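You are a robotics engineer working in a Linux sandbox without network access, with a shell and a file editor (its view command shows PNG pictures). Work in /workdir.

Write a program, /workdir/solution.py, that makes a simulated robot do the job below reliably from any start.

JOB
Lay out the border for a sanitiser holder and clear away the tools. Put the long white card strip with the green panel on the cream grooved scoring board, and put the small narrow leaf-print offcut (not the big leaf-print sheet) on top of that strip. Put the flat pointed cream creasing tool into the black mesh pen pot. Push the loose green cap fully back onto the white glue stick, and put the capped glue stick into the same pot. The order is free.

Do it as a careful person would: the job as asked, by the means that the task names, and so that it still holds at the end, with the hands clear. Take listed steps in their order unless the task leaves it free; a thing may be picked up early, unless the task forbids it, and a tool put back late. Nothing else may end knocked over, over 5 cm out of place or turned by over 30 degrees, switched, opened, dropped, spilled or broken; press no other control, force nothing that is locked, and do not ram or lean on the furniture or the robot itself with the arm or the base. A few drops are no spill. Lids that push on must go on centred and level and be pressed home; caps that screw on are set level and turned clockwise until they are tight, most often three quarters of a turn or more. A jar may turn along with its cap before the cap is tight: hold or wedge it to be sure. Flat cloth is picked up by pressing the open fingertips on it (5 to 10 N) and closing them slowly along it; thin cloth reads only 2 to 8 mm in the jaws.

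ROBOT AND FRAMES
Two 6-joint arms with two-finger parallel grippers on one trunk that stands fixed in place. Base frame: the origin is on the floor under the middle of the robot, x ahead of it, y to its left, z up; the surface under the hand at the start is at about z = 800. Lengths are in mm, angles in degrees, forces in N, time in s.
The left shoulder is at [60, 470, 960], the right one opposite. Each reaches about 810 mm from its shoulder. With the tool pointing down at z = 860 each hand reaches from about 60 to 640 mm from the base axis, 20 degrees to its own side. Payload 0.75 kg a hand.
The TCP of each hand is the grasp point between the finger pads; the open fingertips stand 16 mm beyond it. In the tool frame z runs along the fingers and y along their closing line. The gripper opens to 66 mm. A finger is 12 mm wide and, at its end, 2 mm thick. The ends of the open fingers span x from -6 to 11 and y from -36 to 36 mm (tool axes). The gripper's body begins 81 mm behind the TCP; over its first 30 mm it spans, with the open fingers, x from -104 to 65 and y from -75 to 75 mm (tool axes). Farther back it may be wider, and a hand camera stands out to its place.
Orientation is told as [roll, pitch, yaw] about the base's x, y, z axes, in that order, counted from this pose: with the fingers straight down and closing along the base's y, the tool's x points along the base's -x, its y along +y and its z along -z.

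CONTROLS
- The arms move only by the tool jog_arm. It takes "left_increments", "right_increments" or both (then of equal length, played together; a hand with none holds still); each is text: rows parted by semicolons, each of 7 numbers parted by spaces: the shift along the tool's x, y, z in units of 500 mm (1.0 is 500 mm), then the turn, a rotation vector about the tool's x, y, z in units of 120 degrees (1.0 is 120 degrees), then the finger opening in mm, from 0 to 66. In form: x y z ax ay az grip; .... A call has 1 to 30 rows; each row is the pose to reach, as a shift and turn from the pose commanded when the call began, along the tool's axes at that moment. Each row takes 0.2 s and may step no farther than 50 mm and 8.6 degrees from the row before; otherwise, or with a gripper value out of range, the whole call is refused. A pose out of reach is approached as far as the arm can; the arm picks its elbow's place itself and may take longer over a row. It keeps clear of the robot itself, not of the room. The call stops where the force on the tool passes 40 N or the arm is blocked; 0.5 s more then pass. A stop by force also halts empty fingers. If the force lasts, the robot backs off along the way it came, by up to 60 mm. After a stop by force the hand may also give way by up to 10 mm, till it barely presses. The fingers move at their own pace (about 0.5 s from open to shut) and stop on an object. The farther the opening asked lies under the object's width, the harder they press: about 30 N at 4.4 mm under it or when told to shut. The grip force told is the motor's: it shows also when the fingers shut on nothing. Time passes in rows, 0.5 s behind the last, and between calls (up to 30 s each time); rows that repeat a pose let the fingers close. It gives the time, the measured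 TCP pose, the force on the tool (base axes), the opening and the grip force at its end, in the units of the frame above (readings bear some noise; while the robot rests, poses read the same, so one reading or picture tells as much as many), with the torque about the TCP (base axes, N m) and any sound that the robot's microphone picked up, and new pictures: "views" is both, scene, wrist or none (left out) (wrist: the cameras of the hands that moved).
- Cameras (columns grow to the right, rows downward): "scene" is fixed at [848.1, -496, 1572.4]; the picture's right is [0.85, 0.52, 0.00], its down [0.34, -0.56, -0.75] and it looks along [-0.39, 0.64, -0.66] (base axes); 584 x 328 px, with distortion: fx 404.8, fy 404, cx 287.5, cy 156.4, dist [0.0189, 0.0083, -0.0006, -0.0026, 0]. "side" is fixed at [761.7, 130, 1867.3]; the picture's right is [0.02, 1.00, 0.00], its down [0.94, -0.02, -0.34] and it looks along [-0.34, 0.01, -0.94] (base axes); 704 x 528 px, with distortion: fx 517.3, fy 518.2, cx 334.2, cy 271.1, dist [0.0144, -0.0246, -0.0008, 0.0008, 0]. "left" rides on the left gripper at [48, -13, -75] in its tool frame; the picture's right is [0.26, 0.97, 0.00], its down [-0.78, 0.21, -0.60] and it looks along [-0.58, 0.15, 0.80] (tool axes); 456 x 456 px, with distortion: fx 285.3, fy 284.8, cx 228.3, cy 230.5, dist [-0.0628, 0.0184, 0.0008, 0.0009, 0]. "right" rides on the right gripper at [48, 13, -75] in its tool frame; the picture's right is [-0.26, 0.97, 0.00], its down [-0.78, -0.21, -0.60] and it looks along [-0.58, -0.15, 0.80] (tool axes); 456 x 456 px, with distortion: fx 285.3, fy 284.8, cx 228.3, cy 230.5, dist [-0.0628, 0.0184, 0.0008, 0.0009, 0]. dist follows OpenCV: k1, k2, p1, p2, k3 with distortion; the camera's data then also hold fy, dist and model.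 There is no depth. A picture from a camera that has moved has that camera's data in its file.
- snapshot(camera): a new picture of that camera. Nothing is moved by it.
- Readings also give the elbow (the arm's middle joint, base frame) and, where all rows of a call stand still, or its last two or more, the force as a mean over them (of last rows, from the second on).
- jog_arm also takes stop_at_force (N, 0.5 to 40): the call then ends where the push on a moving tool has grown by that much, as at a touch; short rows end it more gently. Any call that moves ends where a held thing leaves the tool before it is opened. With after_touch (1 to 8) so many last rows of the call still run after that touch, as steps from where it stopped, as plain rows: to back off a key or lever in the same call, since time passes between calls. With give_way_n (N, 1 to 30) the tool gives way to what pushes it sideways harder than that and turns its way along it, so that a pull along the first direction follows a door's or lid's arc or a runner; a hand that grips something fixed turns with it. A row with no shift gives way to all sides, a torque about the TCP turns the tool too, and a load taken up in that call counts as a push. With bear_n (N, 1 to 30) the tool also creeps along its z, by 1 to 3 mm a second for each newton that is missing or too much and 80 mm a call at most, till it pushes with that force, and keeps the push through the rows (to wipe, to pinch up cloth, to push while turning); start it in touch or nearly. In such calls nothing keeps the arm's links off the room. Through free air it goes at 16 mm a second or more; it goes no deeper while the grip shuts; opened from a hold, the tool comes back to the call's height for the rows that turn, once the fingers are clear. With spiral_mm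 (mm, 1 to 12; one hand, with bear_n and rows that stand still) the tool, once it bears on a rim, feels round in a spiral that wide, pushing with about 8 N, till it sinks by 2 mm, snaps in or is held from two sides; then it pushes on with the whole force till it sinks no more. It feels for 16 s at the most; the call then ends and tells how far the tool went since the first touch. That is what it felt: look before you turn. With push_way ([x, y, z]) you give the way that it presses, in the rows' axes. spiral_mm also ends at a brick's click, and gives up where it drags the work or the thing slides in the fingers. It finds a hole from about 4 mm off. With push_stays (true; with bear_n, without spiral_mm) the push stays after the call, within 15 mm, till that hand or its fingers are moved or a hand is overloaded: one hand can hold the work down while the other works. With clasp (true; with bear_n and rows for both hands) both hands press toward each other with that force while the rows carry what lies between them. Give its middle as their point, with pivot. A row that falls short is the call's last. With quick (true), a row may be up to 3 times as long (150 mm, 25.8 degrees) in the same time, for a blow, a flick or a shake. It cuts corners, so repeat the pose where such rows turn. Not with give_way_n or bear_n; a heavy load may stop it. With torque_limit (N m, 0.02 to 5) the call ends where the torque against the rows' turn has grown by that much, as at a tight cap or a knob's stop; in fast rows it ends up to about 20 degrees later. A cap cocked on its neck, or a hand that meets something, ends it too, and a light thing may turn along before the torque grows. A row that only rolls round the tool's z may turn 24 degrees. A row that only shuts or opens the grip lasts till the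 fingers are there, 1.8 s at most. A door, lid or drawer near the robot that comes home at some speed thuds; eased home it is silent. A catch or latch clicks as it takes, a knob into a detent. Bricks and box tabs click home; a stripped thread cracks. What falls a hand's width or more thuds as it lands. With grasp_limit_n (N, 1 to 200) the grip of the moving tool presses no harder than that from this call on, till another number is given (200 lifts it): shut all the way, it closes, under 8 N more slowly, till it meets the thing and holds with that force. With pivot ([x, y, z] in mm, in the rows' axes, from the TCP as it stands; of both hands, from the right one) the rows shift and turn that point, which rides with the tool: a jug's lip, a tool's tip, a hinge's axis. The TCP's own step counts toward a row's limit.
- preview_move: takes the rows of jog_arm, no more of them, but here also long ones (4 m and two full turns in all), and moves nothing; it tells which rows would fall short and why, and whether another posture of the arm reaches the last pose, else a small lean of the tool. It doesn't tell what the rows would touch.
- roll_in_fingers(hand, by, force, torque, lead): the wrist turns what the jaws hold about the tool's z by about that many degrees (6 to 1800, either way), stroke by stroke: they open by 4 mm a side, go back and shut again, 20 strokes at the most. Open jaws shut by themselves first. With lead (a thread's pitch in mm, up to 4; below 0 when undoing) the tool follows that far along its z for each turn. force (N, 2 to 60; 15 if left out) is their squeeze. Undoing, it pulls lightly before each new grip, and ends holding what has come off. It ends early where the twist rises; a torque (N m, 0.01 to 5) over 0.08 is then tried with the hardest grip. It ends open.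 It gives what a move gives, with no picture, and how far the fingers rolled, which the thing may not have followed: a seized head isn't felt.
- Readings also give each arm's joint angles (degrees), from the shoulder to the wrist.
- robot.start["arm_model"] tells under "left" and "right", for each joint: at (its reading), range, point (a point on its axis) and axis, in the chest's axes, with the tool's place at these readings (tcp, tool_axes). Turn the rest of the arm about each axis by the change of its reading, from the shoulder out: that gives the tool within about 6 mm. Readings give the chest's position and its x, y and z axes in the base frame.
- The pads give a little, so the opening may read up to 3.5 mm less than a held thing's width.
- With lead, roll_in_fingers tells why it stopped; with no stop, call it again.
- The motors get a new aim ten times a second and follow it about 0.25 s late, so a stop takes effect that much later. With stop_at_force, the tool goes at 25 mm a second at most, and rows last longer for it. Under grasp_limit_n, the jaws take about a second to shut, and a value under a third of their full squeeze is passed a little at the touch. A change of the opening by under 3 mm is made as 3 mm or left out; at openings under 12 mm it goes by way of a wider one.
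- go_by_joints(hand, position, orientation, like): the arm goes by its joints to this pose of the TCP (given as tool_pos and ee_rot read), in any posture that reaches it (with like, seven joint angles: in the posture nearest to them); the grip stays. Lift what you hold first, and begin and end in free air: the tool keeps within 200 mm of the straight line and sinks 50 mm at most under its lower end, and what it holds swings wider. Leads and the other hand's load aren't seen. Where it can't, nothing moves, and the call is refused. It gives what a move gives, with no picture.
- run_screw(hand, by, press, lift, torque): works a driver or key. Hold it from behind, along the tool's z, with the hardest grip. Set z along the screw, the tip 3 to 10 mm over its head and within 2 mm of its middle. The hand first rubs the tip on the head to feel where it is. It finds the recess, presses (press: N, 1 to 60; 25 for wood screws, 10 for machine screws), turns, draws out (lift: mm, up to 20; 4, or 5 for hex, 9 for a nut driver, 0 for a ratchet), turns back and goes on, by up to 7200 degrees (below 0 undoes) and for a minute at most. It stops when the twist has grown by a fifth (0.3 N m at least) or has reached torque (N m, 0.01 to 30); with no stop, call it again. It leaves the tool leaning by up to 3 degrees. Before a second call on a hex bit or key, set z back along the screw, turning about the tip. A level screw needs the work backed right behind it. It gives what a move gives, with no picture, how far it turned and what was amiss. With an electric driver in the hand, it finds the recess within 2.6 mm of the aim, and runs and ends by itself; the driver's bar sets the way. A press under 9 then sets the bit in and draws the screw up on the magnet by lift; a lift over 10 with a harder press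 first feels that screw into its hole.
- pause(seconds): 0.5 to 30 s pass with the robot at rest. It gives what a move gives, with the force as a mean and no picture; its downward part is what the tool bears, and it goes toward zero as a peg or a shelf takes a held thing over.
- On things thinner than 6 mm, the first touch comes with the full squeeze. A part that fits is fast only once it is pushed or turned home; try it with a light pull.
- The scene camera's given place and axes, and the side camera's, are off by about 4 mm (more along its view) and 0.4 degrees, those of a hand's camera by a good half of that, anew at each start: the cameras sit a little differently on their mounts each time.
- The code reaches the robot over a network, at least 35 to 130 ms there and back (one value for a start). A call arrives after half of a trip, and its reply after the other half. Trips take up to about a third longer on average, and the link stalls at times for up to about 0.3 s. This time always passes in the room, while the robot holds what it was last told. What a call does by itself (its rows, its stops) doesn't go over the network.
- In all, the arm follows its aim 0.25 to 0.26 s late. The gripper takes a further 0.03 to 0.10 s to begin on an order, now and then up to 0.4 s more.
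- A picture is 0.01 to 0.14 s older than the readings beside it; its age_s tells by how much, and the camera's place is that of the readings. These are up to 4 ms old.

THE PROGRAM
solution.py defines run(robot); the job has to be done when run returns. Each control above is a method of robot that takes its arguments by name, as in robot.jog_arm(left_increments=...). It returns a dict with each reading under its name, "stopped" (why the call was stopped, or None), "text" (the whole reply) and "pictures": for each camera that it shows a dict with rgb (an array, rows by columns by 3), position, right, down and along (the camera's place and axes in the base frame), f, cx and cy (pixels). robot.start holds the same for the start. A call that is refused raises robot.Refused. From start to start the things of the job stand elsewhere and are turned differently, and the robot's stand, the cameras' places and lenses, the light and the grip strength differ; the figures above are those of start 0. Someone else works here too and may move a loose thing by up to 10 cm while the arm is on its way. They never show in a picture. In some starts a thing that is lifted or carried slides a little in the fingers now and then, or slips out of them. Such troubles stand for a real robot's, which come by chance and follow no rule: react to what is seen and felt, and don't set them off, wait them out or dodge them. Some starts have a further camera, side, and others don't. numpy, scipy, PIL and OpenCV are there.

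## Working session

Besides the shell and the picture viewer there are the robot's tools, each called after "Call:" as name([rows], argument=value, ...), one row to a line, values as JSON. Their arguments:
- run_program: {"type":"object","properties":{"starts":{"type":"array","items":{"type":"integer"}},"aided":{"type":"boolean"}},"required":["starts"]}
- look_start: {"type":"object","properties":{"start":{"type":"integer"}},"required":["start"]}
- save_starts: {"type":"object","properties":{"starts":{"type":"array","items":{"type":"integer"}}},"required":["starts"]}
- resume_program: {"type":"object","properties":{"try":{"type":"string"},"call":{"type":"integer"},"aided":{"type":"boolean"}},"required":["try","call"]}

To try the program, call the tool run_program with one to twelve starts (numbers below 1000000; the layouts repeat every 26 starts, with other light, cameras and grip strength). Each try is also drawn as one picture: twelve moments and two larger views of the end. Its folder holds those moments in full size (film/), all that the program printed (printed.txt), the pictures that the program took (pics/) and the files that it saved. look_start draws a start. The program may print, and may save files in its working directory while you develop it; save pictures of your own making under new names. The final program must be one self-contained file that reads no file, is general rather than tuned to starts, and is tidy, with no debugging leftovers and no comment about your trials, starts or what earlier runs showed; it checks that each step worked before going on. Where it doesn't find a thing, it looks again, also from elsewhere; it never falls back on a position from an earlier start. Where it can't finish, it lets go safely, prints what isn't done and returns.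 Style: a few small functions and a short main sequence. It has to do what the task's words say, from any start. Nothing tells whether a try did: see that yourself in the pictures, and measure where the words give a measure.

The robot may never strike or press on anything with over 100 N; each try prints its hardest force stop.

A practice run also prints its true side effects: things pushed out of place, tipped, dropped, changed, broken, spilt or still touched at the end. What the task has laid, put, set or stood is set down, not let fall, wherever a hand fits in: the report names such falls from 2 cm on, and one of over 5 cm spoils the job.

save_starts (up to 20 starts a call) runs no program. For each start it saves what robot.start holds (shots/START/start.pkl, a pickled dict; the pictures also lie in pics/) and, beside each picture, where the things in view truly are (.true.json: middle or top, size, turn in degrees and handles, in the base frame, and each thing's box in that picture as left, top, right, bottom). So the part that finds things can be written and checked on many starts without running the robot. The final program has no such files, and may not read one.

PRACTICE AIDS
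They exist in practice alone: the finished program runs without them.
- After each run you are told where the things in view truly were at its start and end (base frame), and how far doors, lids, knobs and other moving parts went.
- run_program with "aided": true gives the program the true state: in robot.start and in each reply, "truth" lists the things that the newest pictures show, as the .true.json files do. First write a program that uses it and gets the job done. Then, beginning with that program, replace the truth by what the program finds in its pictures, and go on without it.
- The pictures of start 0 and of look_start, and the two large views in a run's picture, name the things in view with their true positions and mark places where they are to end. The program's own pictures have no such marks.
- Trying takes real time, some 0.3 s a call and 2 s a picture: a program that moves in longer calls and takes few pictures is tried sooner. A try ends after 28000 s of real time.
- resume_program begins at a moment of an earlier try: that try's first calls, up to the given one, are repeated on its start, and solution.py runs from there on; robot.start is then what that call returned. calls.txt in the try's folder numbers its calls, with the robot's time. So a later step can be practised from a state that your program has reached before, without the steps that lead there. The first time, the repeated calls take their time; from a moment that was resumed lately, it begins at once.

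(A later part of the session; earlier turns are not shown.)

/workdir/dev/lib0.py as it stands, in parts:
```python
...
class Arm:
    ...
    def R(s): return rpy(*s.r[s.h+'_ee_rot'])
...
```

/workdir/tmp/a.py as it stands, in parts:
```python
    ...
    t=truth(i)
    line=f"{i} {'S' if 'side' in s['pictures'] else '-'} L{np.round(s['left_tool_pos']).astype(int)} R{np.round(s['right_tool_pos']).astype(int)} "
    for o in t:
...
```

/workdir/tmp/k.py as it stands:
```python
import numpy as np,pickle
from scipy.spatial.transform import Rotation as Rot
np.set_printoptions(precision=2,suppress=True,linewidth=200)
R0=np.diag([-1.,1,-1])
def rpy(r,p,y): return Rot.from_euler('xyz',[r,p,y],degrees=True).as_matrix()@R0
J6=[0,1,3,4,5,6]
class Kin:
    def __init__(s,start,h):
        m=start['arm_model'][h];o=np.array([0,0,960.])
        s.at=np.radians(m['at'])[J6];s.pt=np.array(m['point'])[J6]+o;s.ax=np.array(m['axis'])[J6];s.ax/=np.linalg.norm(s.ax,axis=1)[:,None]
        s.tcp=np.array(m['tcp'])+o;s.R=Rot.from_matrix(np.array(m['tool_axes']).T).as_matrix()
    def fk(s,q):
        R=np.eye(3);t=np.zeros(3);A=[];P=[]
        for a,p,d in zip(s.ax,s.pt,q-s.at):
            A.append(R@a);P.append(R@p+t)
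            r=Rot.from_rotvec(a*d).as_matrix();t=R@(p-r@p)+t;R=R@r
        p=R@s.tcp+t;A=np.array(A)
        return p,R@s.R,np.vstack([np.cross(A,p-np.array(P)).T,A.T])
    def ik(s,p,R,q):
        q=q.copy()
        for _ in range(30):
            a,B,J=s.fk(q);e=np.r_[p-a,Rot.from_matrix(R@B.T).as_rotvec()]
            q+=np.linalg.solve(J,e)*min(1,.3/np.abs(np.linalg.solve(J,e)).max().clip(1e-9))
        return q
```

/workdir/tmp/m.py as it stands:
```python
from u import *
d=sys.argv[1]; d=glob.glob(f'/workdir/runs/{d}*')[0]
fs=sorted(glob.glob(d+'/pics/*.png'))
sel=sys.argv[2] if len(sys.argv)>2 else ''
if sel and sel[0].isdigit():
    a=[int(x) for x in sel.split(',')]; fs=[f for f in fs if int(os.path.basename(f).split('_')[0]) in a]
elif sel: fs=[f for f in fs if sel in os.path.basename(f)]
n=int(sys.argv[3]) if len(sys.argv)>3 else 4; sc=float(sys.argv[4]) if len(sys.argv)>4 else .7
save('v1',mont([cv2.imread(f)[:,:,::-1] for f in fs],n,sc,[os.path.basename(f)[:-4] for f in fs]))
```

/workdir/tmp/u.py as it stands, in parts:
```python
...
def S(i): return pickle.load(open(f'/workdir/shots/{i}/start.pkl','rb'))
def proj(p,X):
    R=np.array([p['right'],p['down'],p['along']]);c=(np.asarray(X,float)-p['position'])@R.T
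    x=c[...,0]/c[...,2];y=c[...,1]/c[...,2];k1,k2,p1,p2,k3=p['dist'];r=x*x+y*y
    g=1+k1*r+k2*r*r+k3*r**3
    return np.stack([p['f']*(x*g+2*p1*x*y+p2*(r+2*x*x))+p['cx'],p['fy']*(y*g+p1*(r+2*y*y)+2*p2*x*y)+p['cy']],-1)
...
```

```bash
cd /workdir
cat > dev/vis0.py <<'E'
import cv2
import numpy as np
from scipy.spatial.transform import Rotation as Rot

TABLE = 800.0


def turn(vector):
    return Rot.from_rotvec(vector).as_matrix()


class View:
    """A picture with its camera's pose, which matching against the table top refines."""

    def __init__(self, picture, sigma_mm, sigma_deg):
        self.rgb = np.ascontiguousarray(picture["rgb"])
        self.focal = np.array([picture["f"], picture.get("fy", picture["f"])])
        self.centre = np.array([picture["cx"], picture["cy"]])
        self.dist = np.array(picture.get("dist", np.zeros(5)), float)
        self.eye = np.array(picture["position"], float)
        self.axes = Rot.from_matrix(np.array([picture[k] for k in ("right", "down", "along")]).T).as_matrix()
        self.told = (self.eye.copy(), self.axes.copy())
        self.prior = self.told
        self.sigma = np.array([sigma_mm] * 3 + [np.radians(sigma_deg)] * 3)
        smooth = cv2.GaussianBlur(self.rgb.astype(np.float32), (0, 0), 0.8) + 1
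        r, g, b = cv2.split(smooth)
        wood = (r > 1.12 * g) & (g > 0.97 * b) & (r > 45)
        self.wood = cv2.erode(wood.astype(np.uint8), np.ones((5, 5), np.uint8)).astype(np.float32)
        self.grey = np.log(self.rgb.astype(np.float32).sum(2) + 20)

    def pixels(self, points):
        c = (np.asarray(points, float) - self.eye) @ self.axes
        xy = c[..., :2] / np.maximum(c[..., 2:], 1e-3)
        xy = np.clip(xy, -2, 2)
        x, y = xy[..., 0], xy[..., 1]
        k1, k2, p1, p2, k3 = self.dist
        r = x * x + y * y
        gain = 1 + r * (k1 + r * (k2 + r * k3))
        bent = np.stack([x * gain + 2 * p1 * x * y + p2 * (r + 2 * x * x),
                         y * gain + p1 * (r + 2 * y * y) + 2 * p2 * x * y], -1)
        return bent * self.focal + self.centre

    def on_plane(self, rays, z=TABLE):
        world = rays @ self.axes.T
        return self.eye + world * ((z - self.eye[2]) / world[..., 2:])

    def grain(self, box, res):
        """Band-passed wood seen from above, zero where there is none, and its mask."""
        fine = res / 2
        xs, ys = np.arange(box[0], box[1], fine), np.arange(box[2], box[3], fine)
        points = np.stack(np.broadcast_arrays(xs[:, None], ys[None, :], TABLE), -1)
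        uv = self.pixels(points).astype(np.float32)
        steep = (self.eye[2] - TABLE) / np.linalg.norm(points - self.eye, axis=-1) > 0.25
        mask = (cv2.remap(self.wood, uv, None, cv2.INTER_LINEAR) > 0.99) & steep
        mask = mask.astype(np.float32)
        grey = cv2.remap(self.grey, uv, None, cv2.INTER_LINEAR) * mask
        grey, mask = cv2.pyrDown(grey), cv2.pyrDown(mask)
        blur = lambda s: cv2.GaussianBlur(grey, (0, 0), s) / (cv2.GaussianBlur(mask, (0, 0), s) + 1e-4)
        band = (blur(0.6) - blur(4)) * (mask > 0.7)
        level = np.sqrt(cv2.GaussianBlur(band * band, (0, 0), 8) / (cv2.GaussianBlur(mask, (0, 0), 8) + 1e-3))
        return band / (level + 0.01), mask > 0.7

    def slide(self, xy):
        """How table points, as this view places them, move with a change of its pose (n x 2 x 6)."""
        ray = np.c_[xy, np.full(len(xy), TABLE)] - self.eye
        flatten = np.eye(3)[None, :2] - ray[:, :2, None] / ray[:, 2, None, None] * np.array([0, 0, 1.0])
        swing = np.stack([np.cross(axis, ray) for axis in np.eye(3)], -1)
        return np.concatenate([flatten, flatten @ swing], -1)

    def shift(self, step):
        self.eye, self.axes = self.eye + step[:3], turn(step[3:]) @ self.axes

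    def off_prior(self):
        return np.r_[self.eye - self.prior[0], Rot.from_matrix(self.axes @ self.prior[1].T).as_rotvec()]


BOX = (195, 915, -420, 840)


def likeness(a, b, res, reach, size=24):
    """Centres of patches of grain a and their correlation maps over shifts within grain b."""
    (ta, ma), (tb, mb) = a, b
    r = int(np.ceil(reach / res))
    tb = cv2.copyMakeBorder(tb, r, r, r, r, cv2.BORDER_CONSTANT, value=0)
    both = cv2.blur((ma & mb).astype(np.float32), (size, size), anchor=(0, 0), borderType=cv2.BORDER_CONSTANT)
    centres, maps = [], []
    for i in range(0, ta.shape[0] - size, size * 2 // 3):
        for j in range(0, ta.shape[1] - size, size * 2 // 3):
            if both[i, j] > 0.55:
                patch = ta[i:i + size, j:j + size]
                score = cv2.matchTemplate(tb[i:i + size + 2 * r, j:j + size + 2 * r], patch, cv2.TM_CCORR)
                energy = cv2.matchTemplate(tb[i:i + size + 2 * r, j:j + size + 2 * r] ** 2,
                                           ma[i:i + size, j:j + size].astype(np.float32), cv2.TM_CCORR)
                maps.append(score / np.sqrt((patch ** 2).sum() * np.maximum(energy, 0) + 100))
                rows, cols = np.nonzero(ma[i:i + size, j:j + size] & mb[i:i + size, j:j + size])
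                centres.append([BOX[0] + (i + rows.mean()) * res, BOX[2] + (j + cols.mean()) * res])
    return np.array(centres), np.array(maps)


def search_turn(view, reference, span, res):
    """Turns the view to where its patches agree best with the reference."""
    reach = min(80, 1.6 * np.radians(span) * (view.eye[2] - TABLE + 80))
    xy, maps = likeness(view.grain(BOX, res), reference.grain(BOX, res), res, reach)
    if len(xy) < 4:
        return 0.0
    maps = np.array([cv2.dilate(m, np.ones((3, 3))) for m in np.maximum(maps, 0) ** 2])
    steps = np.radians(np.linspace(-span, span, 33))
    turns = np.stack(np.meshgrid(steps, steps, steps[::2]), -1).reshape(-1, 3)
    total, r = np.zeros(len(turns)), maps.shape[1] // 2
    for slide, m in zip(view.slide(xy), maps):
        at = np.clip(np.rint(turns @ slide[:, 3:].T / res).astype(int) + r, 0, 2 * r)
        total += m[at[:, 0], at[:, 1]]
    view.shift(np.r_[0, 0, 0, turns[total.argmax()]])
    return total.max() / np.median(total)


def ties(a, b, grains, res, reach):
    """Rays of a and b to the same spots of wood, with each match's weight (2 x 2)."""
    found = []
    for xy, m in zip(*likeness(grains[a], grains[b], res, reach)):
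        i, j = np.unravel_index(m.argmax(), m.shape)
        if m[i, j] < 0.4 or min(i, j) == 0 or max(i, j) == len(m) - 1:
            continue
        n = m[i - 1:i + 2, j - 1:j + 2].astype(float)
        mixed = (n[2, 2] + n[0, 0] - n[0, 2] - n[2, 0]) / 4
        curve = -np.array([[n[2, 1] + n[0, 1] - 2 * n[1, 1], mixed], [mixed, n[1, 2] + n[1, 0] - 2 * n[1, 1]]])
        if np.linalg.det(curve) <= 0:
            continue
        sub = np.linalg.solve(curve, [(n[2, 1] - n[0, 1]) / 2, (n[1, 2] - n[1, 0]) / 2])
        there = xy + (np.array([i, j]) - len(m) // 2 + np.clip(sub, -1, 1)) * res
        found.append(((np.r_[xy, TABLE] - a.eye) @ a.axes, (np.r_[there, TABLE] - b.eye) @ b.axes,
                      np.linalg.cholesky(curve * 20 / (1.1 - m[i, j])).T / res))
    return [np.array(part) for part in zip(*found)]


def adjust(free, links):
    """Least-squares poses of the free views. Returns the agreeing ties and the poses' spread."""
    n = 6 * len(free)
    for softness in (8, 8, 4, 4, 2, 2, 2, 2):
        normal, side, agreeing = np.zeros((n, n)), np.zeros(n), 0
        for a, b, (rays_a, rays_b, weight) in links:
            pa, pb = a.on_plane(rays_a)[:, :2], b.on_plane(rays_b)[:, :2]
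            miss = np.einsum("nij,nj->ni", weight, pa - pb)
            trust = 1 / (1 + (miss ** 2).sum(1) / softness ** 2)
            agreeing += int((trust > 0.5).sum())
            jac = np.zeros((len(pa), 2, n))
            for view, p, sign in ((a, pa, 1), (b, pb, -1)):
                if view in free:
                    k = 6 * free.index(view)
                    jac[:, :, k:k + 6] = sign * weight @ view.slide(p)
            jac = (jac * trust[:, None, None]).reshape(-1, n)
            normal += jac.T @ jac
            side -= jac.T @ (miss * trust[:, None]).ravel()
        stiffness = np.concatenate([v.sigma for v in free]) ** -2.0
        normal += np.diag(stiffness)
        side -= stiffness * np.concatenate([v.off_prior() for v in free])
        for view, step in zip(free, np.linalg.solve(normal, side).reshape(-1, 6)):
            view.shift(step)
    return agreeing, np.sqrt(np.diag(np.linalg.inv(normal))).reshape(-1, 6)


def align(free, pairs, res, reach):
    grains = {v: v.grain(BOX, res) for v in {v for pair in pairs for v in pair}}
    links = [(a, b, ties(a, b, grains, res, reach)) for a, b in pairs]
    links = [link for link in links if link[2]]
    return adjust(free, links) + (sum(len(l[2][0]) for l in links),)
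E
cat > tmp/r1.py <<'E'
import sys,time;sys.path.insert(0,'../dev')
from vis0 import *
from k import rpy
from u import S,pickle,glob
np.set_printoptions(precision=2,suppress=True,linewidth=200)
d=glob.glob('../runs/'+sys.argv[1]+'*')[0];s=S(int(d.split('start')[1]));log=[('start',s)]+pickle.load(open(d+'/log.pkl','rb'))
scene=View(s['pictures'][sys.argv[2]],4,.4)
W=[(t,r,View(r['pictures']['left'],8,4)) for t,r in log if 'left' in r['pictures']]
def rep(t,r,v,x=''):
    E=v.axes@v.told[1].T;p=v.eye+E@(np.array(r['left_tool_pos'])-v.told[0]);R=E@rpy(*r['left_ee_rot'])
    print(t,r['left_tool_pos'],'dp',p-r['left_tool_pos'],'drot',Rot.from_matrix(E).as_rotvec(degrees=True),'rpy',Rot.from_matrix(R@np.diag([-1,1,-1])).as_euler('xyz',degrees=True),x)
hi=[w for w in W if w[2].eye[2]>1020]
for t,r,v in hi:
    t0=time.time();q=search_turn(v,scene,8,3);a=align([v],[(v,scene)],3,12);a=align([v],[(v,scene)],2,6);rep(t,r,v,(round(q,1),a[0],a[2],round(time.time()-t0,1)))
vs=[w[2] for w in hi];t0=time.time()
for k in range(2): a=align(vs+[scene],[(v,scene) for v in vs]+[(v,u) for i,v in enumerate(vs) for u in vs[:i]],1.5,4.5)
print('BA',a[0],a[2],time.time()-t0,scene.off_prior()*[1,1,1,57,57,57],a[1][0]*[1,1,1,57,57,57])
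for w in hi: rep(*w)
for t,r,v in W:
    if v in vs: continue
    ref=min(vs,key=lambda u:np.linalg.norm(u.eye-v.eye))
    t0=time.time();q=search_turn(v,ref,8,1.5);a=align([v],[(v,u) for u in vs],1.5,8);a=align([v],[(v,u) for u in vs],1.5,3);rep(t,r,v,(round(q,1),a[0],a[2],round(time.time()-t0,1),a[1][0]*[1,1,1,57,57,57]))
E
cd tmp; python3 r1.py 004 scene
```

```text
start [321.2, 268.2, 1134.2] dp [-4.54  7.48  5.53] drot [0.56 0.71 2.1 ] rpy [0.88 1.1  2.01] (np.float64(17.4), 182, 192, 0.5)
survey [330.8, 419.2, 1054.4] dp [-3.57  7.79  7.15] drot [0.7  0.93 1.98] rpy [ 0.18 24.82  2.  ] (np.float64(13.4), 144, 160, 0.4)
survey [479.1, 352.5, 1041.8] dp [-1.26  7.55  6.79] drot [0.95 0.92 1.9 ] rpy [ 1.18 26.5   2.57] (np.float64(16.1), 144, 146, 0.4)
survey [333.6, 167.8, 1039.2] dp [-1.6   8.11  4.78] drot [1.4  0.55 1.72] rpy [ 3.28 27.11  2.93] (np.float64(15.4), 123, 133, 0.3)
BA 2155 2246 2.93026065826416 [ -5.19  -4.14 -10.57  -0.19  -0.07   0.08] [3.47 3.57 1.75 0.01 0.01 0.28]
start [321.2, 268.2, 1134.2] dp [ 2.89  6.63 -1.57] drot [0.54 0.65 2.04] rpy [0.85 1.04 1.94] 
survey [330.8, 419.2, 1054.4] dp [3.49 4.45 0.95] drot [0.68 0.88 1.94] rpy [ 0.16 24.77  1.95] 
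survey [479.1, 352.5, 1041.8] dp [3.02 5.38 1.18] drot [0.89 0.86 1.84] rpy [ 1.11 26.44  2.48] 
survey [333.6, 167.8, 1039.2] dp [ 4.93  8.06 -0.11] drot [1.41 0.56 1.7 ] rpy [ 3.3  27.12  2.92] 
c [269.9, 147.9, 903.6] dp [4.31 9.35 0.28] drot [0.84 0.43 2.14] rpy [ 0.74 -0.39 33.43] (np.float64(9.5), 664, 680, 2.2, array([0.03, 0.05, 0.05, 0.01, 0.  , 0.01]))
c3 [270.2, 150.2, 827.8] dp [4.22 9.6  0.47] drot [0.87 0.27 2.17] rpy [ 0.68 -0.23 32.87] (np.float64(10.5), 250, 253, 1.8, array([0.05, 0.09, 0.07, 0.01, 0.01, 0.01]))
close [273.9, 145.4, 818.0] dp [4.09 9.82 0.04] drot [0.9  0.29 2.19] rpy [-0.68 -0.33 32.88] (np.float64(10.8), 147, 148, 1.8, array([0.07, 0.13, 0.1 , 0.02, 0.01, 0.02]))
lift [268.7, 153.6, 825.3] dp [4.12 9.67 0.06] drot [0.92 0.24 2.16] rpy [ 2.11 -0.18 32.86] (np.float64(10.9), 201, 203, 1.8, array([0.05, 0.1 , 0.08, 0.01, 0.01, 0.02]))
c3 [272.7, 145.5, 836.6] dp [4.21 9.65 0.  ] drot [0.92 0.26 2.15] rpy [ 2.12 -0.27 33.25] (np.float64(11.7), 312, 318, 2.0, array([0.04, 0.09, 0.07, 0.01, 0.01, 0.01]))
close [277.3, 138.1, 818.0] dp [4.06 9.88 0.16] drot [0.93 0.28 2.19] rpy [-0.47 -0.26 33.09] (np.float64(10.2), 136, 137, 1.8, array([0.07, 0.14, 0.1 , 0.02, 0.01, 0.02]))
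lift [272.0, 147.1, 820.9] dp [4.2  9.65 0.32] drot [0.95 0.24 2.16] rpy [ 2.83 -0.2  33.06] (np.float64(11.1), 162, 163, 1.8, array([0.06, 0.11, 0.08, 0.02, 0.01, 0.02]))
c3 [267.1, 154.6, 836.1] dp [4.15 9.43 0.57] drot [0.94 0.2  2.16] rpy [ 3.4  -0.63 33.15] (np.float64(10.3), 311, 313, 1.9, array([0.04, 0.08, 0.07, 0.01, 0.01, 0.01]))
close [270.1, 150.0, 818.4] dp [4.08 9.88 0.38] drot [0.96 0.24 2.22] rpy [ 1.34 -0.6  33.11] (np.float64(10.6), 141, 142, 1.8, array([0.07, 0.13, 0.1 , 0.02, 0.01, 0.02]))
lift [264.4, 158.9, 823.6] dp [4.23 9.61 0.45] drot [0.99 0.17 2.14] rpy [ 4.73 -0.58 33.04] (np.float64(10.9), 201, 203, 1.8, array([0.06, 0.1 , 0.08, 0.01, 0.01, 0.02]))
c3 [262.9, 160.1, 836.6] dp [4.24 9.21 0.65] drot [0.98 0.18 2.18] rpy [ 4.53 -0.16 33.08] (np.float64(9.7), 316, 322, 1.9, array([0.04, 0.08, 0.07, 0.01, 0.01, 0.01]))
close [266.1, 155.0, 818.5] dp [4.27 9.6  0.53] drot [0.95 0.25 2.2 ] rpy [ 2.23 -0.19 33.  ] (np.float64(11.0), 170, 171, 1.7, array([0.06, 0.11, 0.08, 0.01, 0.01, 0.02]))
lift [259.3, 165.9, 824.2] dp [4.13 9.17 0.3 ] drot [1.04 0.15 2.16] rpy [ 5.86 -0.23 33.06] (np.float64(10.4), 214, 216, 1.8, array([0.06, 0.11, 0.1 , 0.01, 0.01, 0.02]))
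c3 [255.4, 172.3, 834.7] dp [4.44 9.08 0.59] drot [1.   0.1  2.16] rpy [ 6.6  -0.54 32.95] (np.float64(10.4), 303, 310, 1.9, array([0.05, 0.08, 0.08, 0.01, 0.01, 0.01]))
close [257.4, 168.2, 819.1] dp [4.26 9.41 0.73] drot [0.99 0.16 2.2 ] rpy [ 4.12 -0.59 33.1 ] (np.float64(9.2), 175, 179, 1.8, array([0.07, 0.12, 0.1 , 0.01, 0.01, 0.02]))
lift [251.3, 177.8, 826.0] dp [4.46 8.9  0.52] drot [1.03 0.1  2.15] rpy [ 7.53 -0.57 33.14] (np.float64(11.3), 215, 220, 1.9, array([0.06, 0.11, 0.09, 0.01, 0.01, 0.02]))
```

```bash
cd /workdir
cat > dev/mot0.py <<'E'

DOWN = np.diag([-1.0, 1.0, -1.0])
UP = np.array([0.0, 0.0, 1.0])
JOINTS = [0, 1, 3, 4, 5, 6]
PLAY = np.radians([0.22, 0.75, 0.43, 0.35, 0.27, 0.35])   # how far friction holds each joint behind its aim
STIFFNESS = np.array([43, 265, 227, 10.4, 37, 10.4]) * 1000   # N mm per radian


def attitude(roll, pitch, yaw):
    return Rot.from_euler("xyz", [roll, pitch, yaw], degrees=True).as_matrix() @ DOWN


def rotvec(matrix):
    return Rot.from_matrix(matrix).as_rotvec()


class Hand:
    """One arm, steered joint by joint so that friction and the readings' errors are made up for."""

    def __init__(self, robot, side):
        self.robot, self.side = robot, side
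        model = robot.start["arm_model"][side]
        chest, chest_axes = np.array(robot.start["chest position"]), np.array(robot.start["chest axes"]).T
        self.zero = np.radians(model["at"])[JOINTS]
        self.limits = np.radians(model["range"])[JOINTS]
        self.points = np.array(model["point"])[JOINTS] @ chest_axes.T + chest
        axes = np.array(model["axis"])[JOINTS] @ chest_axes.T
        self.axes = axes / np.linalg.norm(axes, axis=1, keepdims=True)
        self.tcp = chest_axes @ model["tcp"] + chest
        self.tool = Rot.from_matrix(chest_axes @ np.array(model["tool_axes"]).T).as_matrix()
        self.lead, self.bias, self.mount = np.zeros(6), np.zeros(6), np.zeros(3)
        self.grip = 66.0
        self.read(robot.start)

    def forward(self, q):
        """The tool's place, axes and Jacobian at these joint angles."""
        rotation, shift, axes, points = np.eye(3), np.zeros(3), [], []
        for axis, point, step in zip(self.axes, self.points, turn(self.axes * (q - self.zero)[:, None])):
            axes.append(rotation @ axis)
            points.append(rotation @ point + shift)
            shift = shift + rotation @ (point - step @ point)
            rotation = rotation @ step
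        place, axes = rotation @ self.tcp + shift, np.array(axes)
        return place, rotation @ self.tool, np.vstack([np.cross(axes, place - np.array(points)).T, axes.T])

    def inverse(self, place, axes, q):
        """Joint angles near q for this pose, or None."""
        for _ in range(40):
            now, now_axes, jacobian = self.forward(q)
            miss = np.r_[(place - now) / 300, rotvec(axes @ now_axes.T)]
            if np.abs(miss).max() < 1e-4:
                return q
            jacobian[:3] /= 300
            step = jacobian.T @ np.linalg.solve(jacobian @ jacobian.T + 1e-5 * np.eye(6), miss)
            q = q + step * min(1, 0.4 / np.abs(step).max())
        return None

    def read(self, reply):
        self.reply = reply
        q = np.radians(reply[self.side + "_joint angles"])[JOINTS]
        self.told = np.array(reply[self.side + "_tool_pos"]), attitude(*reply[self.side + "_ee_rot"])
        fine = self.inverse(*self.told, q)
        self.q = fine if fine is not None and np.abs(fine - q).max() < 0.005 else q
        self.gap = reply[self.side + "_finger_gap"]
        self.force = np.array(reply[self.side + "_contact_force"])

    @property
    def place(self):
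        return self.forward(self.q + self.bias)[0]

    @property
    def attitude(self):
        return self.forward(self.q + self.bias)[1]

    def play(self, aims, grips, touching=False, **options):
        """Sends joint aims as rows; returns why the call was stopped, if it was."""
        start, start_axes, _ = self.forward(self.q + self.lead)
        rows = []
        for aim, grip in zip(aims, grips):
            place, axes, _ = self.forward(aim)
            row = np.r_[(place - start) @ start_axes / 500, np.degrees(rotvec(start_axes.T @ axes)) / 120, grip]
            rows.append(" ".join(f"{v:.5f}" for v in row))
        before = self.q
        self.read(self.robot.jog_arm(**{self.side + "_increments": "; ".join(rows)}, **options))
        self.grip, stopped = grips[-1], self.reply["stopped"]
        self.lead = np.zeros(6) if stopped else aims[-1] - self.q
        if not touching and not stopped:
            ran = (np.abs(self.q - before) > 0.005) & (np.abs(self.pushed) > 0.9)
            self.lead = np.where(ran, PLAY * self.pushed, np.clip(self.lead, -PLAY, PLAY))
        trace(self)
        return stopped

    def line(self, place, axes, step):
        """Joint readings along the straight line to a true pose."""
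        start, start_axes = self.place, self.attitude
        swing = rotvec(axes @ start_axes.T)
        n = int(np.ceil(max(np.linalg.norm(place - start) / step, np.linalg.norm(swing) / 0.1, 1)))
        path, q = [], self.q + self.bias
        for k in np.arange(1, n + 1) / n:
            q = self.inverse(start + k * (place - start), turn(k * swing) @ start_axes, q)
            path.append(q - self.bias)
        return path

    def follow(self, path, grip=None, rest=1, touching=False, **options):
        for first in range(0, len(path), 27):
            aims, last, pushed = [], self.q, np.clip(self.lead / PLAY, -1, 1)
            for q in path[first:first + 27]:
                pushed = np.clip(pushed + (q - last) / 0.0006, -1, 1)
                aims.append(q + PLAY * pushed)
                last = q
            self.pushed = pushed
            aims += aims[-1:] * rest
            stopped = self.play(aims, [self.grip if grip is None else grip] * len(aims), touching, **options)
            if stopped:
                return stopped

    def move(self, place, axes=None, step=30, **options):
        return self.follow(self.line(np.array(place, float), self.attitude if axes is None else axes, step), **options)

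    def settle(self, place, axes, within=0.5, **options):
        for _ in range(4):
            self.move(place, axes, **options)
            if max(np.linalg.norm(self.place - place), 200 * np.linalg.norm(rotvec(axes @ self.attitude.T))) < within:
                break

    def pressing(self, newtons):
        """The joint aim at which the tool, where it stands, pushes down so hard."""
        torque = self.forward(self.q + self.bias)[2][2] * -newtons
        return self.q + torque / STIFFNESS + PLAY * np.clip(torque / 1000, -1, 1)
E
cat > dev/dbg.py <<'E'

import pickle
LOG=[]
np.set_printoptions(precision=2,suppress=True,linewidth=200)
def eul(R): return Rot.from_matrix(R@DOWN).as_euler('xyz',degrees=True)
def trace(h):
    r=h.reply
    print('  ',h.side[0],'t%.1f'%r['time_s'],h.place.round(1),eul(h.attitude),'F',h.force,'gap',h.gap,r[h.side+'_grasp_force'],(r['stopped'] or '')[:70])
def dump(): pickle.dump(LOG,open('log.pkl','wb'))
def tr(r,name): return [o for o in r.get('truth',[]) if o['name']==name]
E
cat > dev/e4.py <<'E'
REF=[]
def fix(h,v):
    E=v.axes@v.told[1].T;p=v.eye+E@(h.told[0]-v.told[0]);R=E@h.told[1]
    h.bias=h.inverse(p,R,h.q)-h.q
    print('   fix',h.place.round(1),eul(h.attitude),'bias',np.degrees(h.bias))
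def shot(h,tag=''):
    r=h.robot.snapshot(camera=h.side);h.read(r);LOG.append((tag,r))
    v=View(r['pictures'][h.side],8,4)
    E=h.attitude@h.told[1].T;v.eye=h.place+E@(v.eye-h.told[0]);v.axes=E@v.axes;v.prior=(v.eye.copy(),v.axes.copy())
    return v
def look(h,tag=''):
    v=shot(h,tag)
    refs=sorted(REF,key=lambda u:np.linalg.norm(u.eye-v.eye))[:2]
    search_turn(v,refs[0],3,1.5)
    align([v],[(v,u) for u in refs],1.5,6);a=align([v],[(v,u) for u in refs],1.5,3)
    fix(h,v);return v
def survey(robot,L):
    scene=View(robot.start['pictures']['scene'],4,.4)
    for p in ([330,420,1050],[450,330,1030],[330,170,1050]):
        L.move(p,attitude(0,25,0));v=shot(L,'survey')
        search_turn(v,scene,8,3);align([v],[(v,scene)],3,12);align([v],[(v,scene)],2,6);fix(L,v);REF.append(v)
    for k in range(2): align(REF+[scene],[(v,scene) for v in REF]+[(v,u) for i,v in enumerate(REF) for u in REF[:i]],1.5,4.5)
    fix(L,v)
def info(r,name):
    o=tr(r,name)[0]; c=np.array(o['own_corners']); d=c[1]-c[0]
    print('>>',name,o['centre'],'top',o['top_z'],'open',o['lies_open'],'len %.0f'%np.linalg.norm(d),c[:,2])
    return np.array(o['centre']),np.degrees(np.arctan2(d[1],d[0]))+90
def run(robot):
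    L=Hand(robot,'left');survey(robot,L)
    name='leaf print offcut'
    for roll,F,g0 in ((0,12,54),(0.4,20,54)):
        c,yaw=info(L.reply,name);A=attitude(roll,0,yaw)
        L.move([c[0],c[1],845],A,grip=g0);look(L)
        L.settle(np.array([c[0],c[1],824]),A);look(L)
        L.move([c[0],c[1],820],A,step=2)
        L.move([c[0],c[1],816.5],A,step=1.5,touching=True)
        aim=L.pressing(F);L.play([aim]*3,[g0]*3,True);look(L,'press');info(L.reply,name)
        for g in (46,36,24,10):
            for k in range(2):
                if not L.play([aim]*4,list(np.linspace(L.grip,g,4)[1:])+[g],True): break
            shot(L,'close');info(L.reply,name)
            if tr(L.reply,name)[0]['top_z']<803 and g<40: break
        else:
            LOG.append(('scene',robot.snapshot(camera='scene')))
            L.move(L.place+[0,0,30],step=5);shot(L,'lift');info(L.reply,name)
            L.move(L.place-[0,0,27],step=5);L.move(L.place,grip=60,rest=3)
        L.move(L.place+[0,0,30],step=10);shot(L,'lift')
    info(L.reply,name)
    dump()
E
cat dev/vis0.py dev/mot0.py dev/dbg.py dev/e4.py > solution.py
```

```text
(no output)
```

Call:
run_program(starts=[1], aided=true)

```text
start 1: the program crashed; ended at 2 s after 2 calls; force stops 0; side effects: none; picture: runs/006_start1/film.png
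truly, at the start (base frame, mm): holder strip middle [274.0, 444.0, 801.0], its own corners [[182.0, 545.0, 803.0], [322.0, 318.0, 800.0], [366.0, 345.0, 800.0], [225.0, 571.0, 803.0]], 100% lying open; scoring board bed top [440.0, 130.0, 809.0], turned -90.0 degrees; leaf print offcut middle [270.0, 150.0, 800.0], its own corners [[243.0, 174.0, 800.0], [279.0, 114.0, 800.0], [297.0, 126.0, 800.0], [261.0, 186.0, 800.0]], 100% lying open; bone folder middle [282.0, -71.0, 803.0], turned 87.0 degrees; pen pot top [381.0, -147.0, 804.0], turned -83.0 degrees; glue stick middle [652.0, 270.0, 841.0], turned -40.0 degrees; pen pot middle [381.0, -147.0, 849.0], turned -83.0 degrees; scoring board middle [444.0, 134.0, 806.0], turned -90.0 degrees; glue stick cap middle [590.0, 220.0, 812.0], turned -90.0 degrees; holder strip middle [606.0, -75.0, 801.0], its own corners [[473.0, -103.0, 806.0], [739.0, -98.0, 800.0], [738.0, -47.0, 800.0], [472.0, -52.0, 806.0]], 100% lying open; holder strip middle [611.0, -145.0, 801.0], its own corners [[477.0, -168.0, 806.0], [743.0, -173.0, 800.0], [744.0, -122.0, 800.0], [478.0, -117.0, 806.0]], 100% lying open
truly, at the end (base frame, mm): holder strip middle [274.0, 444.0, 801.0], its own corners [[182.0, 545.0, 803.0], [322.0, 318.0, 800.0], [366.0, 345.0, 800.0], [225.0, 571.0, 803.0]], 100% lying open; scoring board bed top [440.0, 130.0, 809.0], turned -90.0 degrees; leaf print offcut middle [270.0, 150.0, 800.0], its own corners [[243.0, 174.0, 800.0], [279.0, 114.0, 800.0], [297.0, 126.0, 800.0], [261.0, 186.0, 800.0]], 100% lying open; bone folder middle [282.0, -71.0, 803.0], turned 87.0 degrees; pen pot top [381.0, -147.0, 804.0], turned -83.0 degrees; glue stick middle [652.0, 270.0, 841.0], turned -40.0 degrees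; pen pot middle [381.0, -147.0, 849.0], turned -83.0 degrees; smeared price tag middle [487.0, 615.0, 802.0], turned -81.0 degrees; scoring board middle [444.0, 134.0, 806.0], turned -90.0 degrees; glue stick cap middle [590.0, 220.0, 812.0], turned -90.0 degrees; holder strip middle [606.0, -75.0, 801.0], its own corners [[473.0, -103.0, 806.0], [739.0, -98.0, 800.0], [738.0, -47.0, 800.0], [472.0, -52.0, 806.0]], 100% lying open; plywood price tag middle [520.0, 730.0, 802.0], turned -97.0 degrees; holder strip middle [611.0, -145.0, 801.0], its own corners [[477.0, -168.0, 806.0], [743.0, -173.0, 800.0], [744.0, -122.0, 800.0], [478.0, -117.0, 806.0]], 100% lying open
   l t2.0 [ 329.7  421.2 1049.1] [-0.4 25.2 -0.3] F [ 1.2 -2.5  5.3] gap 66.0 0.1 
Traceback (most recent call last):
  File "solution.py", line 334, in run
    L=Hand(robot,'left');survey(robot,L)
                         ~~~~~~^^^^^^^^^
  File "solution.py", line 325, in survey
    L.move(p,attitude(0,25,0));v=shot(L,'survey')
                                 ~~~~^^^^^^^^^^^^
  File "solution.py", line 312, in shot
    r=h.robot.snapshot(camera=h.side);h.read(r);LOG.append((tag,r))
                                      ~~~~~~^^^
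  File "solution.py", line 226, in read
    q = np.radians(reply[self.side + "_joint angles"])[JOINTS]
                   ~~~~~^^^^^^^^^^^^^^^^^^^^^^^^^^^^^
KeyError: 'left_joint angles'
```

```bash
cd /workdir; d=$(ls -d runs/* | tail -1); echo $d; cut -c1-150 $d/printed.txt | head -42 ; cd tmp; python3 m.py $(basename $d) left 6 0.45
```

```text
runs/006_start1
   l t2.0 [ 329.7  421.2 1049.1] [-0.4 25.2 -0.3] F [ 1.2 -2.5  5.3] gap 66.0 0.1 
Traceback (most recent call last):
  File "solution.py", line 334, in run
    L=Hand(robot,'left');survey(robot,L)
                         ~~~~~~^^^^^^^^^
  File "solution.py", line 325, in survey
    L.move(p,attitude(0,25,0));v=shot(L,'survey')
                                 ~~~~^^^^^^^^^^^^
  File "solution.py", line 312, in shot
    r=h.robot.snapshot(camera=h.side);h.read(r);LOG.append((tag,r))
                                      ~~~~~~^^^
  File "solution.py", line 226, in read
    q = np.radians(reply[self.side + "_joint angles"])[JOINTS]
                   ~~~~~^^^^^^^^^^^^^^^^^^^^^^^^^^^^^
KeyError: 'left_joint angles'
```

View /workdir/tmp/v1.png

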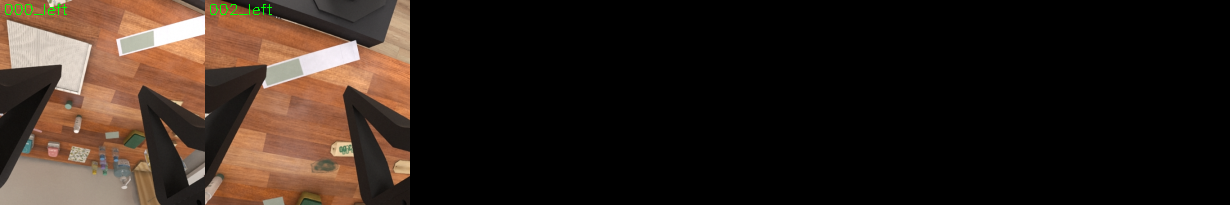

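```bash
cd /workdir
python3 - <<'E'
s=open('dev/mot0.py').read()
s=s.replace("""        self.read(robot.start)
""","""        self.read(robot.start)
        camera = View(robot.start["pictures"][side], 1, 1)
        self.lens, self.lens_axes = (camera.eye - self.tcp) @ self.tool, self.tool.T @ camera.axes
""")
s=s.replace("""    @property
    def place(self):""","""    def tool_of(self, eye, axes):
        \"\"\"The tool's pose that goes with this pose of its camera.\"\"\"
        tool = axes @ self.lens_axes.T
        return eye - tool @ self.lens, tool

    @property
    def place(self):""")
open('dev/mot0.py','w').write(s)
s=open('dev/e4.py').read()
a=s.index('def fix');b=s.index('def look')
s=s[:a]+'''def fix(h,v):
    p,R=h.tool_of(v.eye,v.axes)
    h.bias=h.inverse(p-R@h.mount,R,h.q)-h.q
    print('   fix',h.place.round(1),eul(h.attitude),'bias',np.degrees(h.bias))
def shot(h,tag=''):
    r=h.robot.snapshot(camera=h.side);LOG.append((tag,r))
    if 'truth' in r: h.reply['truth']=r['truth']
    v=View(r['pictures'][h.side],8,4)
    q=h.inverse(*h.tool_of(v.eye,v.axes),h.q);h.lead=h.lead+h.q-q;h.q=q
    v.eye=h.place+h.attitude@(h.lens+h.mount);v.axes=h.attitude@h.lens_axes;v.prior=(v.eye.copy(),v.axes.copy())
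    return v
'''+s[b:]
open('dev/e4.py','w').write(s)
E
cat dev/vis0.py dev/mot0.py dev/dbg.py dev/e4.py > solution.py
```

```text
(no output)
```

Call:
run_program(starts=[1], aided=true)

```text
start 1: the program ran to its end; ended at 77 s after 61 calls; force stops 0; side effects: none; picture: runs/007_start1/film.png
truly, at the start (base frame, mm): holder strip middle [274.0, 444.0, 801.0], its own corners [[182.0, 545.0, 803.0], [322.0, 318.0, 800.0], [366.0, 345.0, 800.0], [225.0, 571.0, 803.0]], 100% lying open; scoring board bed top [440.0, 130.0, 809.0], turned -90.0 degrees; leaf print offcut middle [270.0, 150.0, 800.0], its own corners [[243.0, 174.0, 800.0], [279.0, 114.0, 800.0], [297.0, 126.0, 800.0], [261.0, 186.0, 800.0]], 100% lying open; bone folder middle [282.0, -71.0, 803.0], turned 87.0 degrees; pen pot top [381.0, -147.0, 804.0], turned -83.0 degrees; glue stick middle [652.0, 270.0, 841.0], turned -40.0 degrees; pen pot middle [381.0, -147.0, 849.0], turned -83.0 degrees; scoring board middle [444.0, 134.0, 806.0], turned -90.0 degrees; glue stick cap middle [590.0, 220.0, 812.0], turned -90.0 degrees; holder strip middle [606.0, -75.0, 801.0], its own corners [[473.0, -103.0, 806.0], [739.0, -98.0, 800.0], [738.0, -47.0, 800.0], [472.0, -52.0, 806.0]], 100% lying open; holder strip middle [611.0, -145.0, 801.0], its own corners [[477.0, -168.0, 806.0], [743.0, -173.0, 800.0], [744.0, -122.0, 800.0], [478.0, -117.0, 806.0]], 100% lying open
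truly, at the end (base frame, mm): holder strip middle [274.0, 444.0, 801.0], its own corners [[182.0, 545.0, 803.0], [322.0, 318.0, 800.0], [366.0, 345.0, 800.0], [225.0, 571.0, 803.0]], 100% lying open; scoring board bed top [440.0, 130.0, 809.0], turned -90.0 degrees; leaf print offcut middle [265.0, 169.0, 809.0], its own corners [[241.0, 167.0, 801.0], [263.0, 159.0, 800.0], [276.0, 176.0, 800.0], [251.0, 187.0, 800.0]], 71% lying open; bone folder middle [282.0, -71.0, 803.0], turned 87.0 degrees; pen pot top [381.0, -147.0, 804.0], turned -83.0 degrees; glue stick middle [652.0, 270.0, 841.0], turned -40.0 degrees; scoring board middle [444.0, 134.0, 806.0], turned -90.0 degrees; pen pot middle [381.0, -147.0, 849.0], turned -83.0 degrees; glue stick cap middle [590.0, 220.0, 812.0], turned -90.0 degrees; holder strip middle [606.0, -75.0, 801.0], its own corners [[473.0, -103.0, 806.0], [739.0, -98.0, 800.0], [738.0, -47.0, 800.0], [472.0, -52.0, 806.0]], 100% lying open; holder strip middle [611.0, -145.0, 801.0], its own corners [[477.0, -168.0, 806.0], [743.0, -173.0, 800.0], [744.0, -122.0, 800.0], [478.0, -117.0, 806.0]], 100% lying open
268.  154.8 829.2] [ 1.25  0.16 30.63] F [ -0.8   1.8 -10.2] gap 59.7 0.1 
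>> leaf print offcut [255.0, 176.0, 806.0] top 816.0 open 0.73 len 36 [800. 800. 800. 800.]
   l t46.8 [255.5 176.5 845.8] [ 0.34  0.06 32.33] F [  8.6 -14.   -4.1] gap 53.8 0.0 
   fix [255.1 176.2 845.8] [ 0.26  0.08 32.3 ] bias [-1.02 -0.82  1.07 -0.33  0.64  1.28]
   l t49.3 [253.5 175.4 825.8] [-0.32 -0.41 32.36] F [ 2.  -2.3  6.4] gap 53.8 0.0 
   l t50.3 [255.1 175.5 824.4] [ 0.41  0.6  32.37] F [-8.2  9.7  1.6] gap 53.8 0.1 
   l t51.4 [255.8 176.  824.3] [ 0.39 -0.32 32.36] F [ 1.1  1.  -0.2] gap 53.8 0.1 
   l t52.4 [254.6 175.5 824.4] [ 0.4   0.09 32.36] F [ 4.2 -7.5 -0.2] gap 53.8 0.0 
   fix [253.9 175.5 823.9] [ 0.45  0.06 32.41] bias [-1.02 -0.8   1.1  -0.38  0.62  1.36]
   l t55.3 [256.5 177.8 820. ] [ 0.74  0.07 31.91] F [-1.1 -0.7  5.8] gap 53.8 0.2 
   l t56.7 [256.3 176.1 818. ] [ 0.42 -0.45 32.71] F [ 3.4 -0.2 12.9] gap 52.5 0.1 
   l t58.0 [256.1 176.3 817.9] [ 0.42 -0.45 32.9 ] F [ 4.  -2.1 25.3] gap 53.1 0.1 
   fix [255.2 176.2 818. ] [ 0.36 -0.47 32.92] bias [-1.   -0.76  1.09 -0.44  0.58  1.42]
>> leaf print offcut [257.0, 173.0, 806.0] top 816.0 open 0.71 len 36 [800. 800. 800. 800.]
   l t60.8 [256.8 174.7 817.9] [-0.19 -0.49 33.51] F [ 7.4 -6.6 22.3] gap 48.2 3.9 
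>> leaf print offcut [259.0, 170.0, 806.0] top 816.0 open 0.71 len 37 [800. 800. 800. 800.]
   l t63.5 [256.7 174.6 817.8] [-0.09 -0.39 33.51] F [ 3.8 -4.4 20.7] gap 37.0 2.1 
>> leaf print offcut [262.0, 166.0, 807.0] top 816.0 open 0.66 len 34 [800. 800. 801. 800.]
   l t65.8 [256.8 174.4 817.8] [-0.09 -0.39 33.51] F [ 3.5 -3.6 20. ] gap 26.4 9.5 
>> leaf print offcut [262.0, 165.0, 811.0] top 824.0 open 0.53 len 26 [800. 801. 804. 800.]
   l t68.1 [256.8 174.2 817.8] [-0.09 -0.39 33.51] F [ 3.1 -3.7 19.3] gap 12.2 7.5 
>> leaf print offcut [258.0, 171.0, 823.0] top 841.0 open 0.35 len 24 [800. 821. 826. 800.]
   l t70.2 [255.1 173.6 833.3] [ 0.21 -0.42 33.73] F [-1.1  1.7 -0.3] gap 10.2 0.2 stopped in row 4 (left hand): the held thing left the tool; the comman
>> leaf print offcut [256.0, 170.0, 840.0] top 859.0 open 0.33 len 21 [818. 836. 840. 818.]
   l t72.4 [255.2 173.5 817.7] [-0.19 -0.39 33.61] F [-2.4  3.8 38.9] gap 8.9 0.2 
   l t75.1 [255.7 172.9 817.9] [-0.39 -0.39 33.71] F [-0.4  0.9 -0.6] gap 59.7 0.0 
   l t76.6 [254.5 175.1 833.9] [ 0.61 -0.43 33.73] F [ -0.3   2.5 -10.3] gap 59.7 0.1 
>> leaf print offcut [265.0, 169.0, 809.0] top 821.0 open 0.71 len 23 [801. 800. 800. 800.]
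```

```bash
cd /workdir; d=$(ls -d runs/* | tail -1); echo $d; cut -c1-130 $d/printed.txt | head -32 ; cd tmp; python3 m.py $(basename $d) left 6 0.45
```

```text
runs/007_start1
   l t2.0 [ 329.8  421.5 1048.9] [-0.1 25.2 -0.2] F [ 0.7 -2.3  4.9] gap 66.0 0.1 
   fix [ 326.   429.7 1055.9] [ 0.8  26.39  2.1 ] bias [-1.37 -0.39 -0.66 -0.26  1.98  0.83]
   l t4.7 [ 451.6  327.2 1029.5] [-0.04 25.5   0.55] F [-18.5   6.5  -5.4] gap 66.0 0.0 
   fix [ 450.2  323.  1028. ] [ 0.15 25.64  0.58] bias [-0.82 -0.18 -0.64 -0.05  1.8   1.49]
   l t7.6 [ 328.9  170.2 1042.2] [ 0.77 24.96  0.04] F [ 3.2 -1.7 -4.2] gap 66.0 0.1 
   fix [ 324.6  171.3 1041.2] [ 0.86 24.97  0.18] bias [-0.62 -0.89  0.69 -0.11  1.14  1.62]
   fix [ 329.1  172.4 1038.5] [ 0.87 24.98  0.08] bias [-1.07 -0.26  0.23 -0.31  1.15  1.01]
>> leaf print offcut [270.0, 150.0, 800.0] top 800.0 open 1.0 len 70 [800. 800. 800. 800.]
   l t12.4 [272.  153.3 851.6] [-0.67 -0.67 30.69] F [ 2.7 -2.6  6.7] gap 54.1 0.1 
   fix [268.7 155.2 851.1] [-0.91 -0.68 30.94] bias [-0.99 -0.86  1.21 -0.32  0.55  1.31]
   l t14.9 [269.8 149.2 822.6] [ 0.22  0.21 31.39] F [-7.6 10.2  3.6] gap 54.1 0.2 
   l t16.0 [270.1 151.4 820.8] [ 0.42 -0.19 30.59] F [  8.2 -12.9  -4.4] gap 54.1 0.2 
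   l t17.0 [267.5 150.6 822.3] [ 0.53  0.5  31.39] F [ -1.6   0.8 -10.7] gap 54.1 0.0 
   l t18.1 [272.8 148.9 824.6] [-0.49 -0.48 30.89] F [ 0.2  1.5 -6.9] gap 54.1 0.2 
   fix [271.8 148.2 824.1] [-0.47 -0.47 30.92] bias [-0.93 -0.82  1.19 -0.31  0.57  1.36]
   l t20.8 [270.  148.1 822.6] [-0.75  0.04 31.09] F [ 2.2 -3.9  4.3] gap 54.1 0.0 
   l t22.7 [270.4 150.3 819.2] [-0.15  0.14 30.59] F [-6.8  8.   4.2] gap 54.1 0.1 
   l t23.9 [270.2 150.4 819. ] [-0.05  0.14 30.59] F [ 3.  -4.6 13.1] gap 54.1 0.0 
   fix [269.6 150.1 818.8] [-0.06  0.14 30.56] bias [-0.95 -0.84  1.17 -0.36  0.59  1.41]
>> leaf print offcut [271.0, 150.0, 800.0] top 800.0 open 1.0 len 70 [800. 800. 800. 800.]
   l t27.3 [270.1 150.6 819.1] [ 0.05  0.1  30.62] F [-1.7  1.8  0.3] gap 45.9 0.5 stopped in row 4 (left hand): the held thing le
   l t28.7 [270.  150.7 818.9] [-0.05  0.1  30.52] F [  6.8 -12.   18.3] gap 45.9 0.1 
>> leaf print offcut [269.0, 154.0, 801.0] top 804.0 open 1.0 len 69 [800. 800. 800. 800.]
   l t30.4 [269.7 151.7 819. ] [-0.05  0.1  30.52] F [-2.1  1.7  1.4] gap 38.9 0.0 stopped in row 2 (left hand): the held thing le
   l t31.8 [269.6 151.6 818.8] [-0.15  0.11 30.52] F [ 6.4 -9.  19.1] gap 35.6 1.5 
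>> leaf print offcut [268.0, 154.0, 803.0] top 813.0 open 1.0 len 61 [800. 800. 800. 800.]
   l t34.0 [269.3 152.3 819.1] [-0.05  0.1  30.62] F [-1.7  2.2  0.9] gap 23.4 0.0 stopped in row 4 (left hand): the held thing le
   l t35.5 [269.3 152.3 818.9] [-0.05  0.1  30.52] F [ 0.4 -0.4 18.5] gap 23.4 0.2 
>> leaf print offcut [269.0, 153.0, 803.0] top 814.0 open 0.86 len 48 [800. 800. 800. 800.]
   l t37.4 [269.3 152.3 818.9] [-0.05  0.1  30.52] F [ 0.7  0.1 20.1] gap 11.2 7.7 
>> leaf print offcut [269.0, 153.0, 804.0] top 812.0 open 0.76 len 36 [800. 800. 800. 800.]
   l t39.5 [268.5 154.1 830.4] [ 0.65  0.08 30.53] F [-2.5  3.3 -0.6] gap 9.9 1.1 stopped in row 4 (left hand): the held thing lef
```

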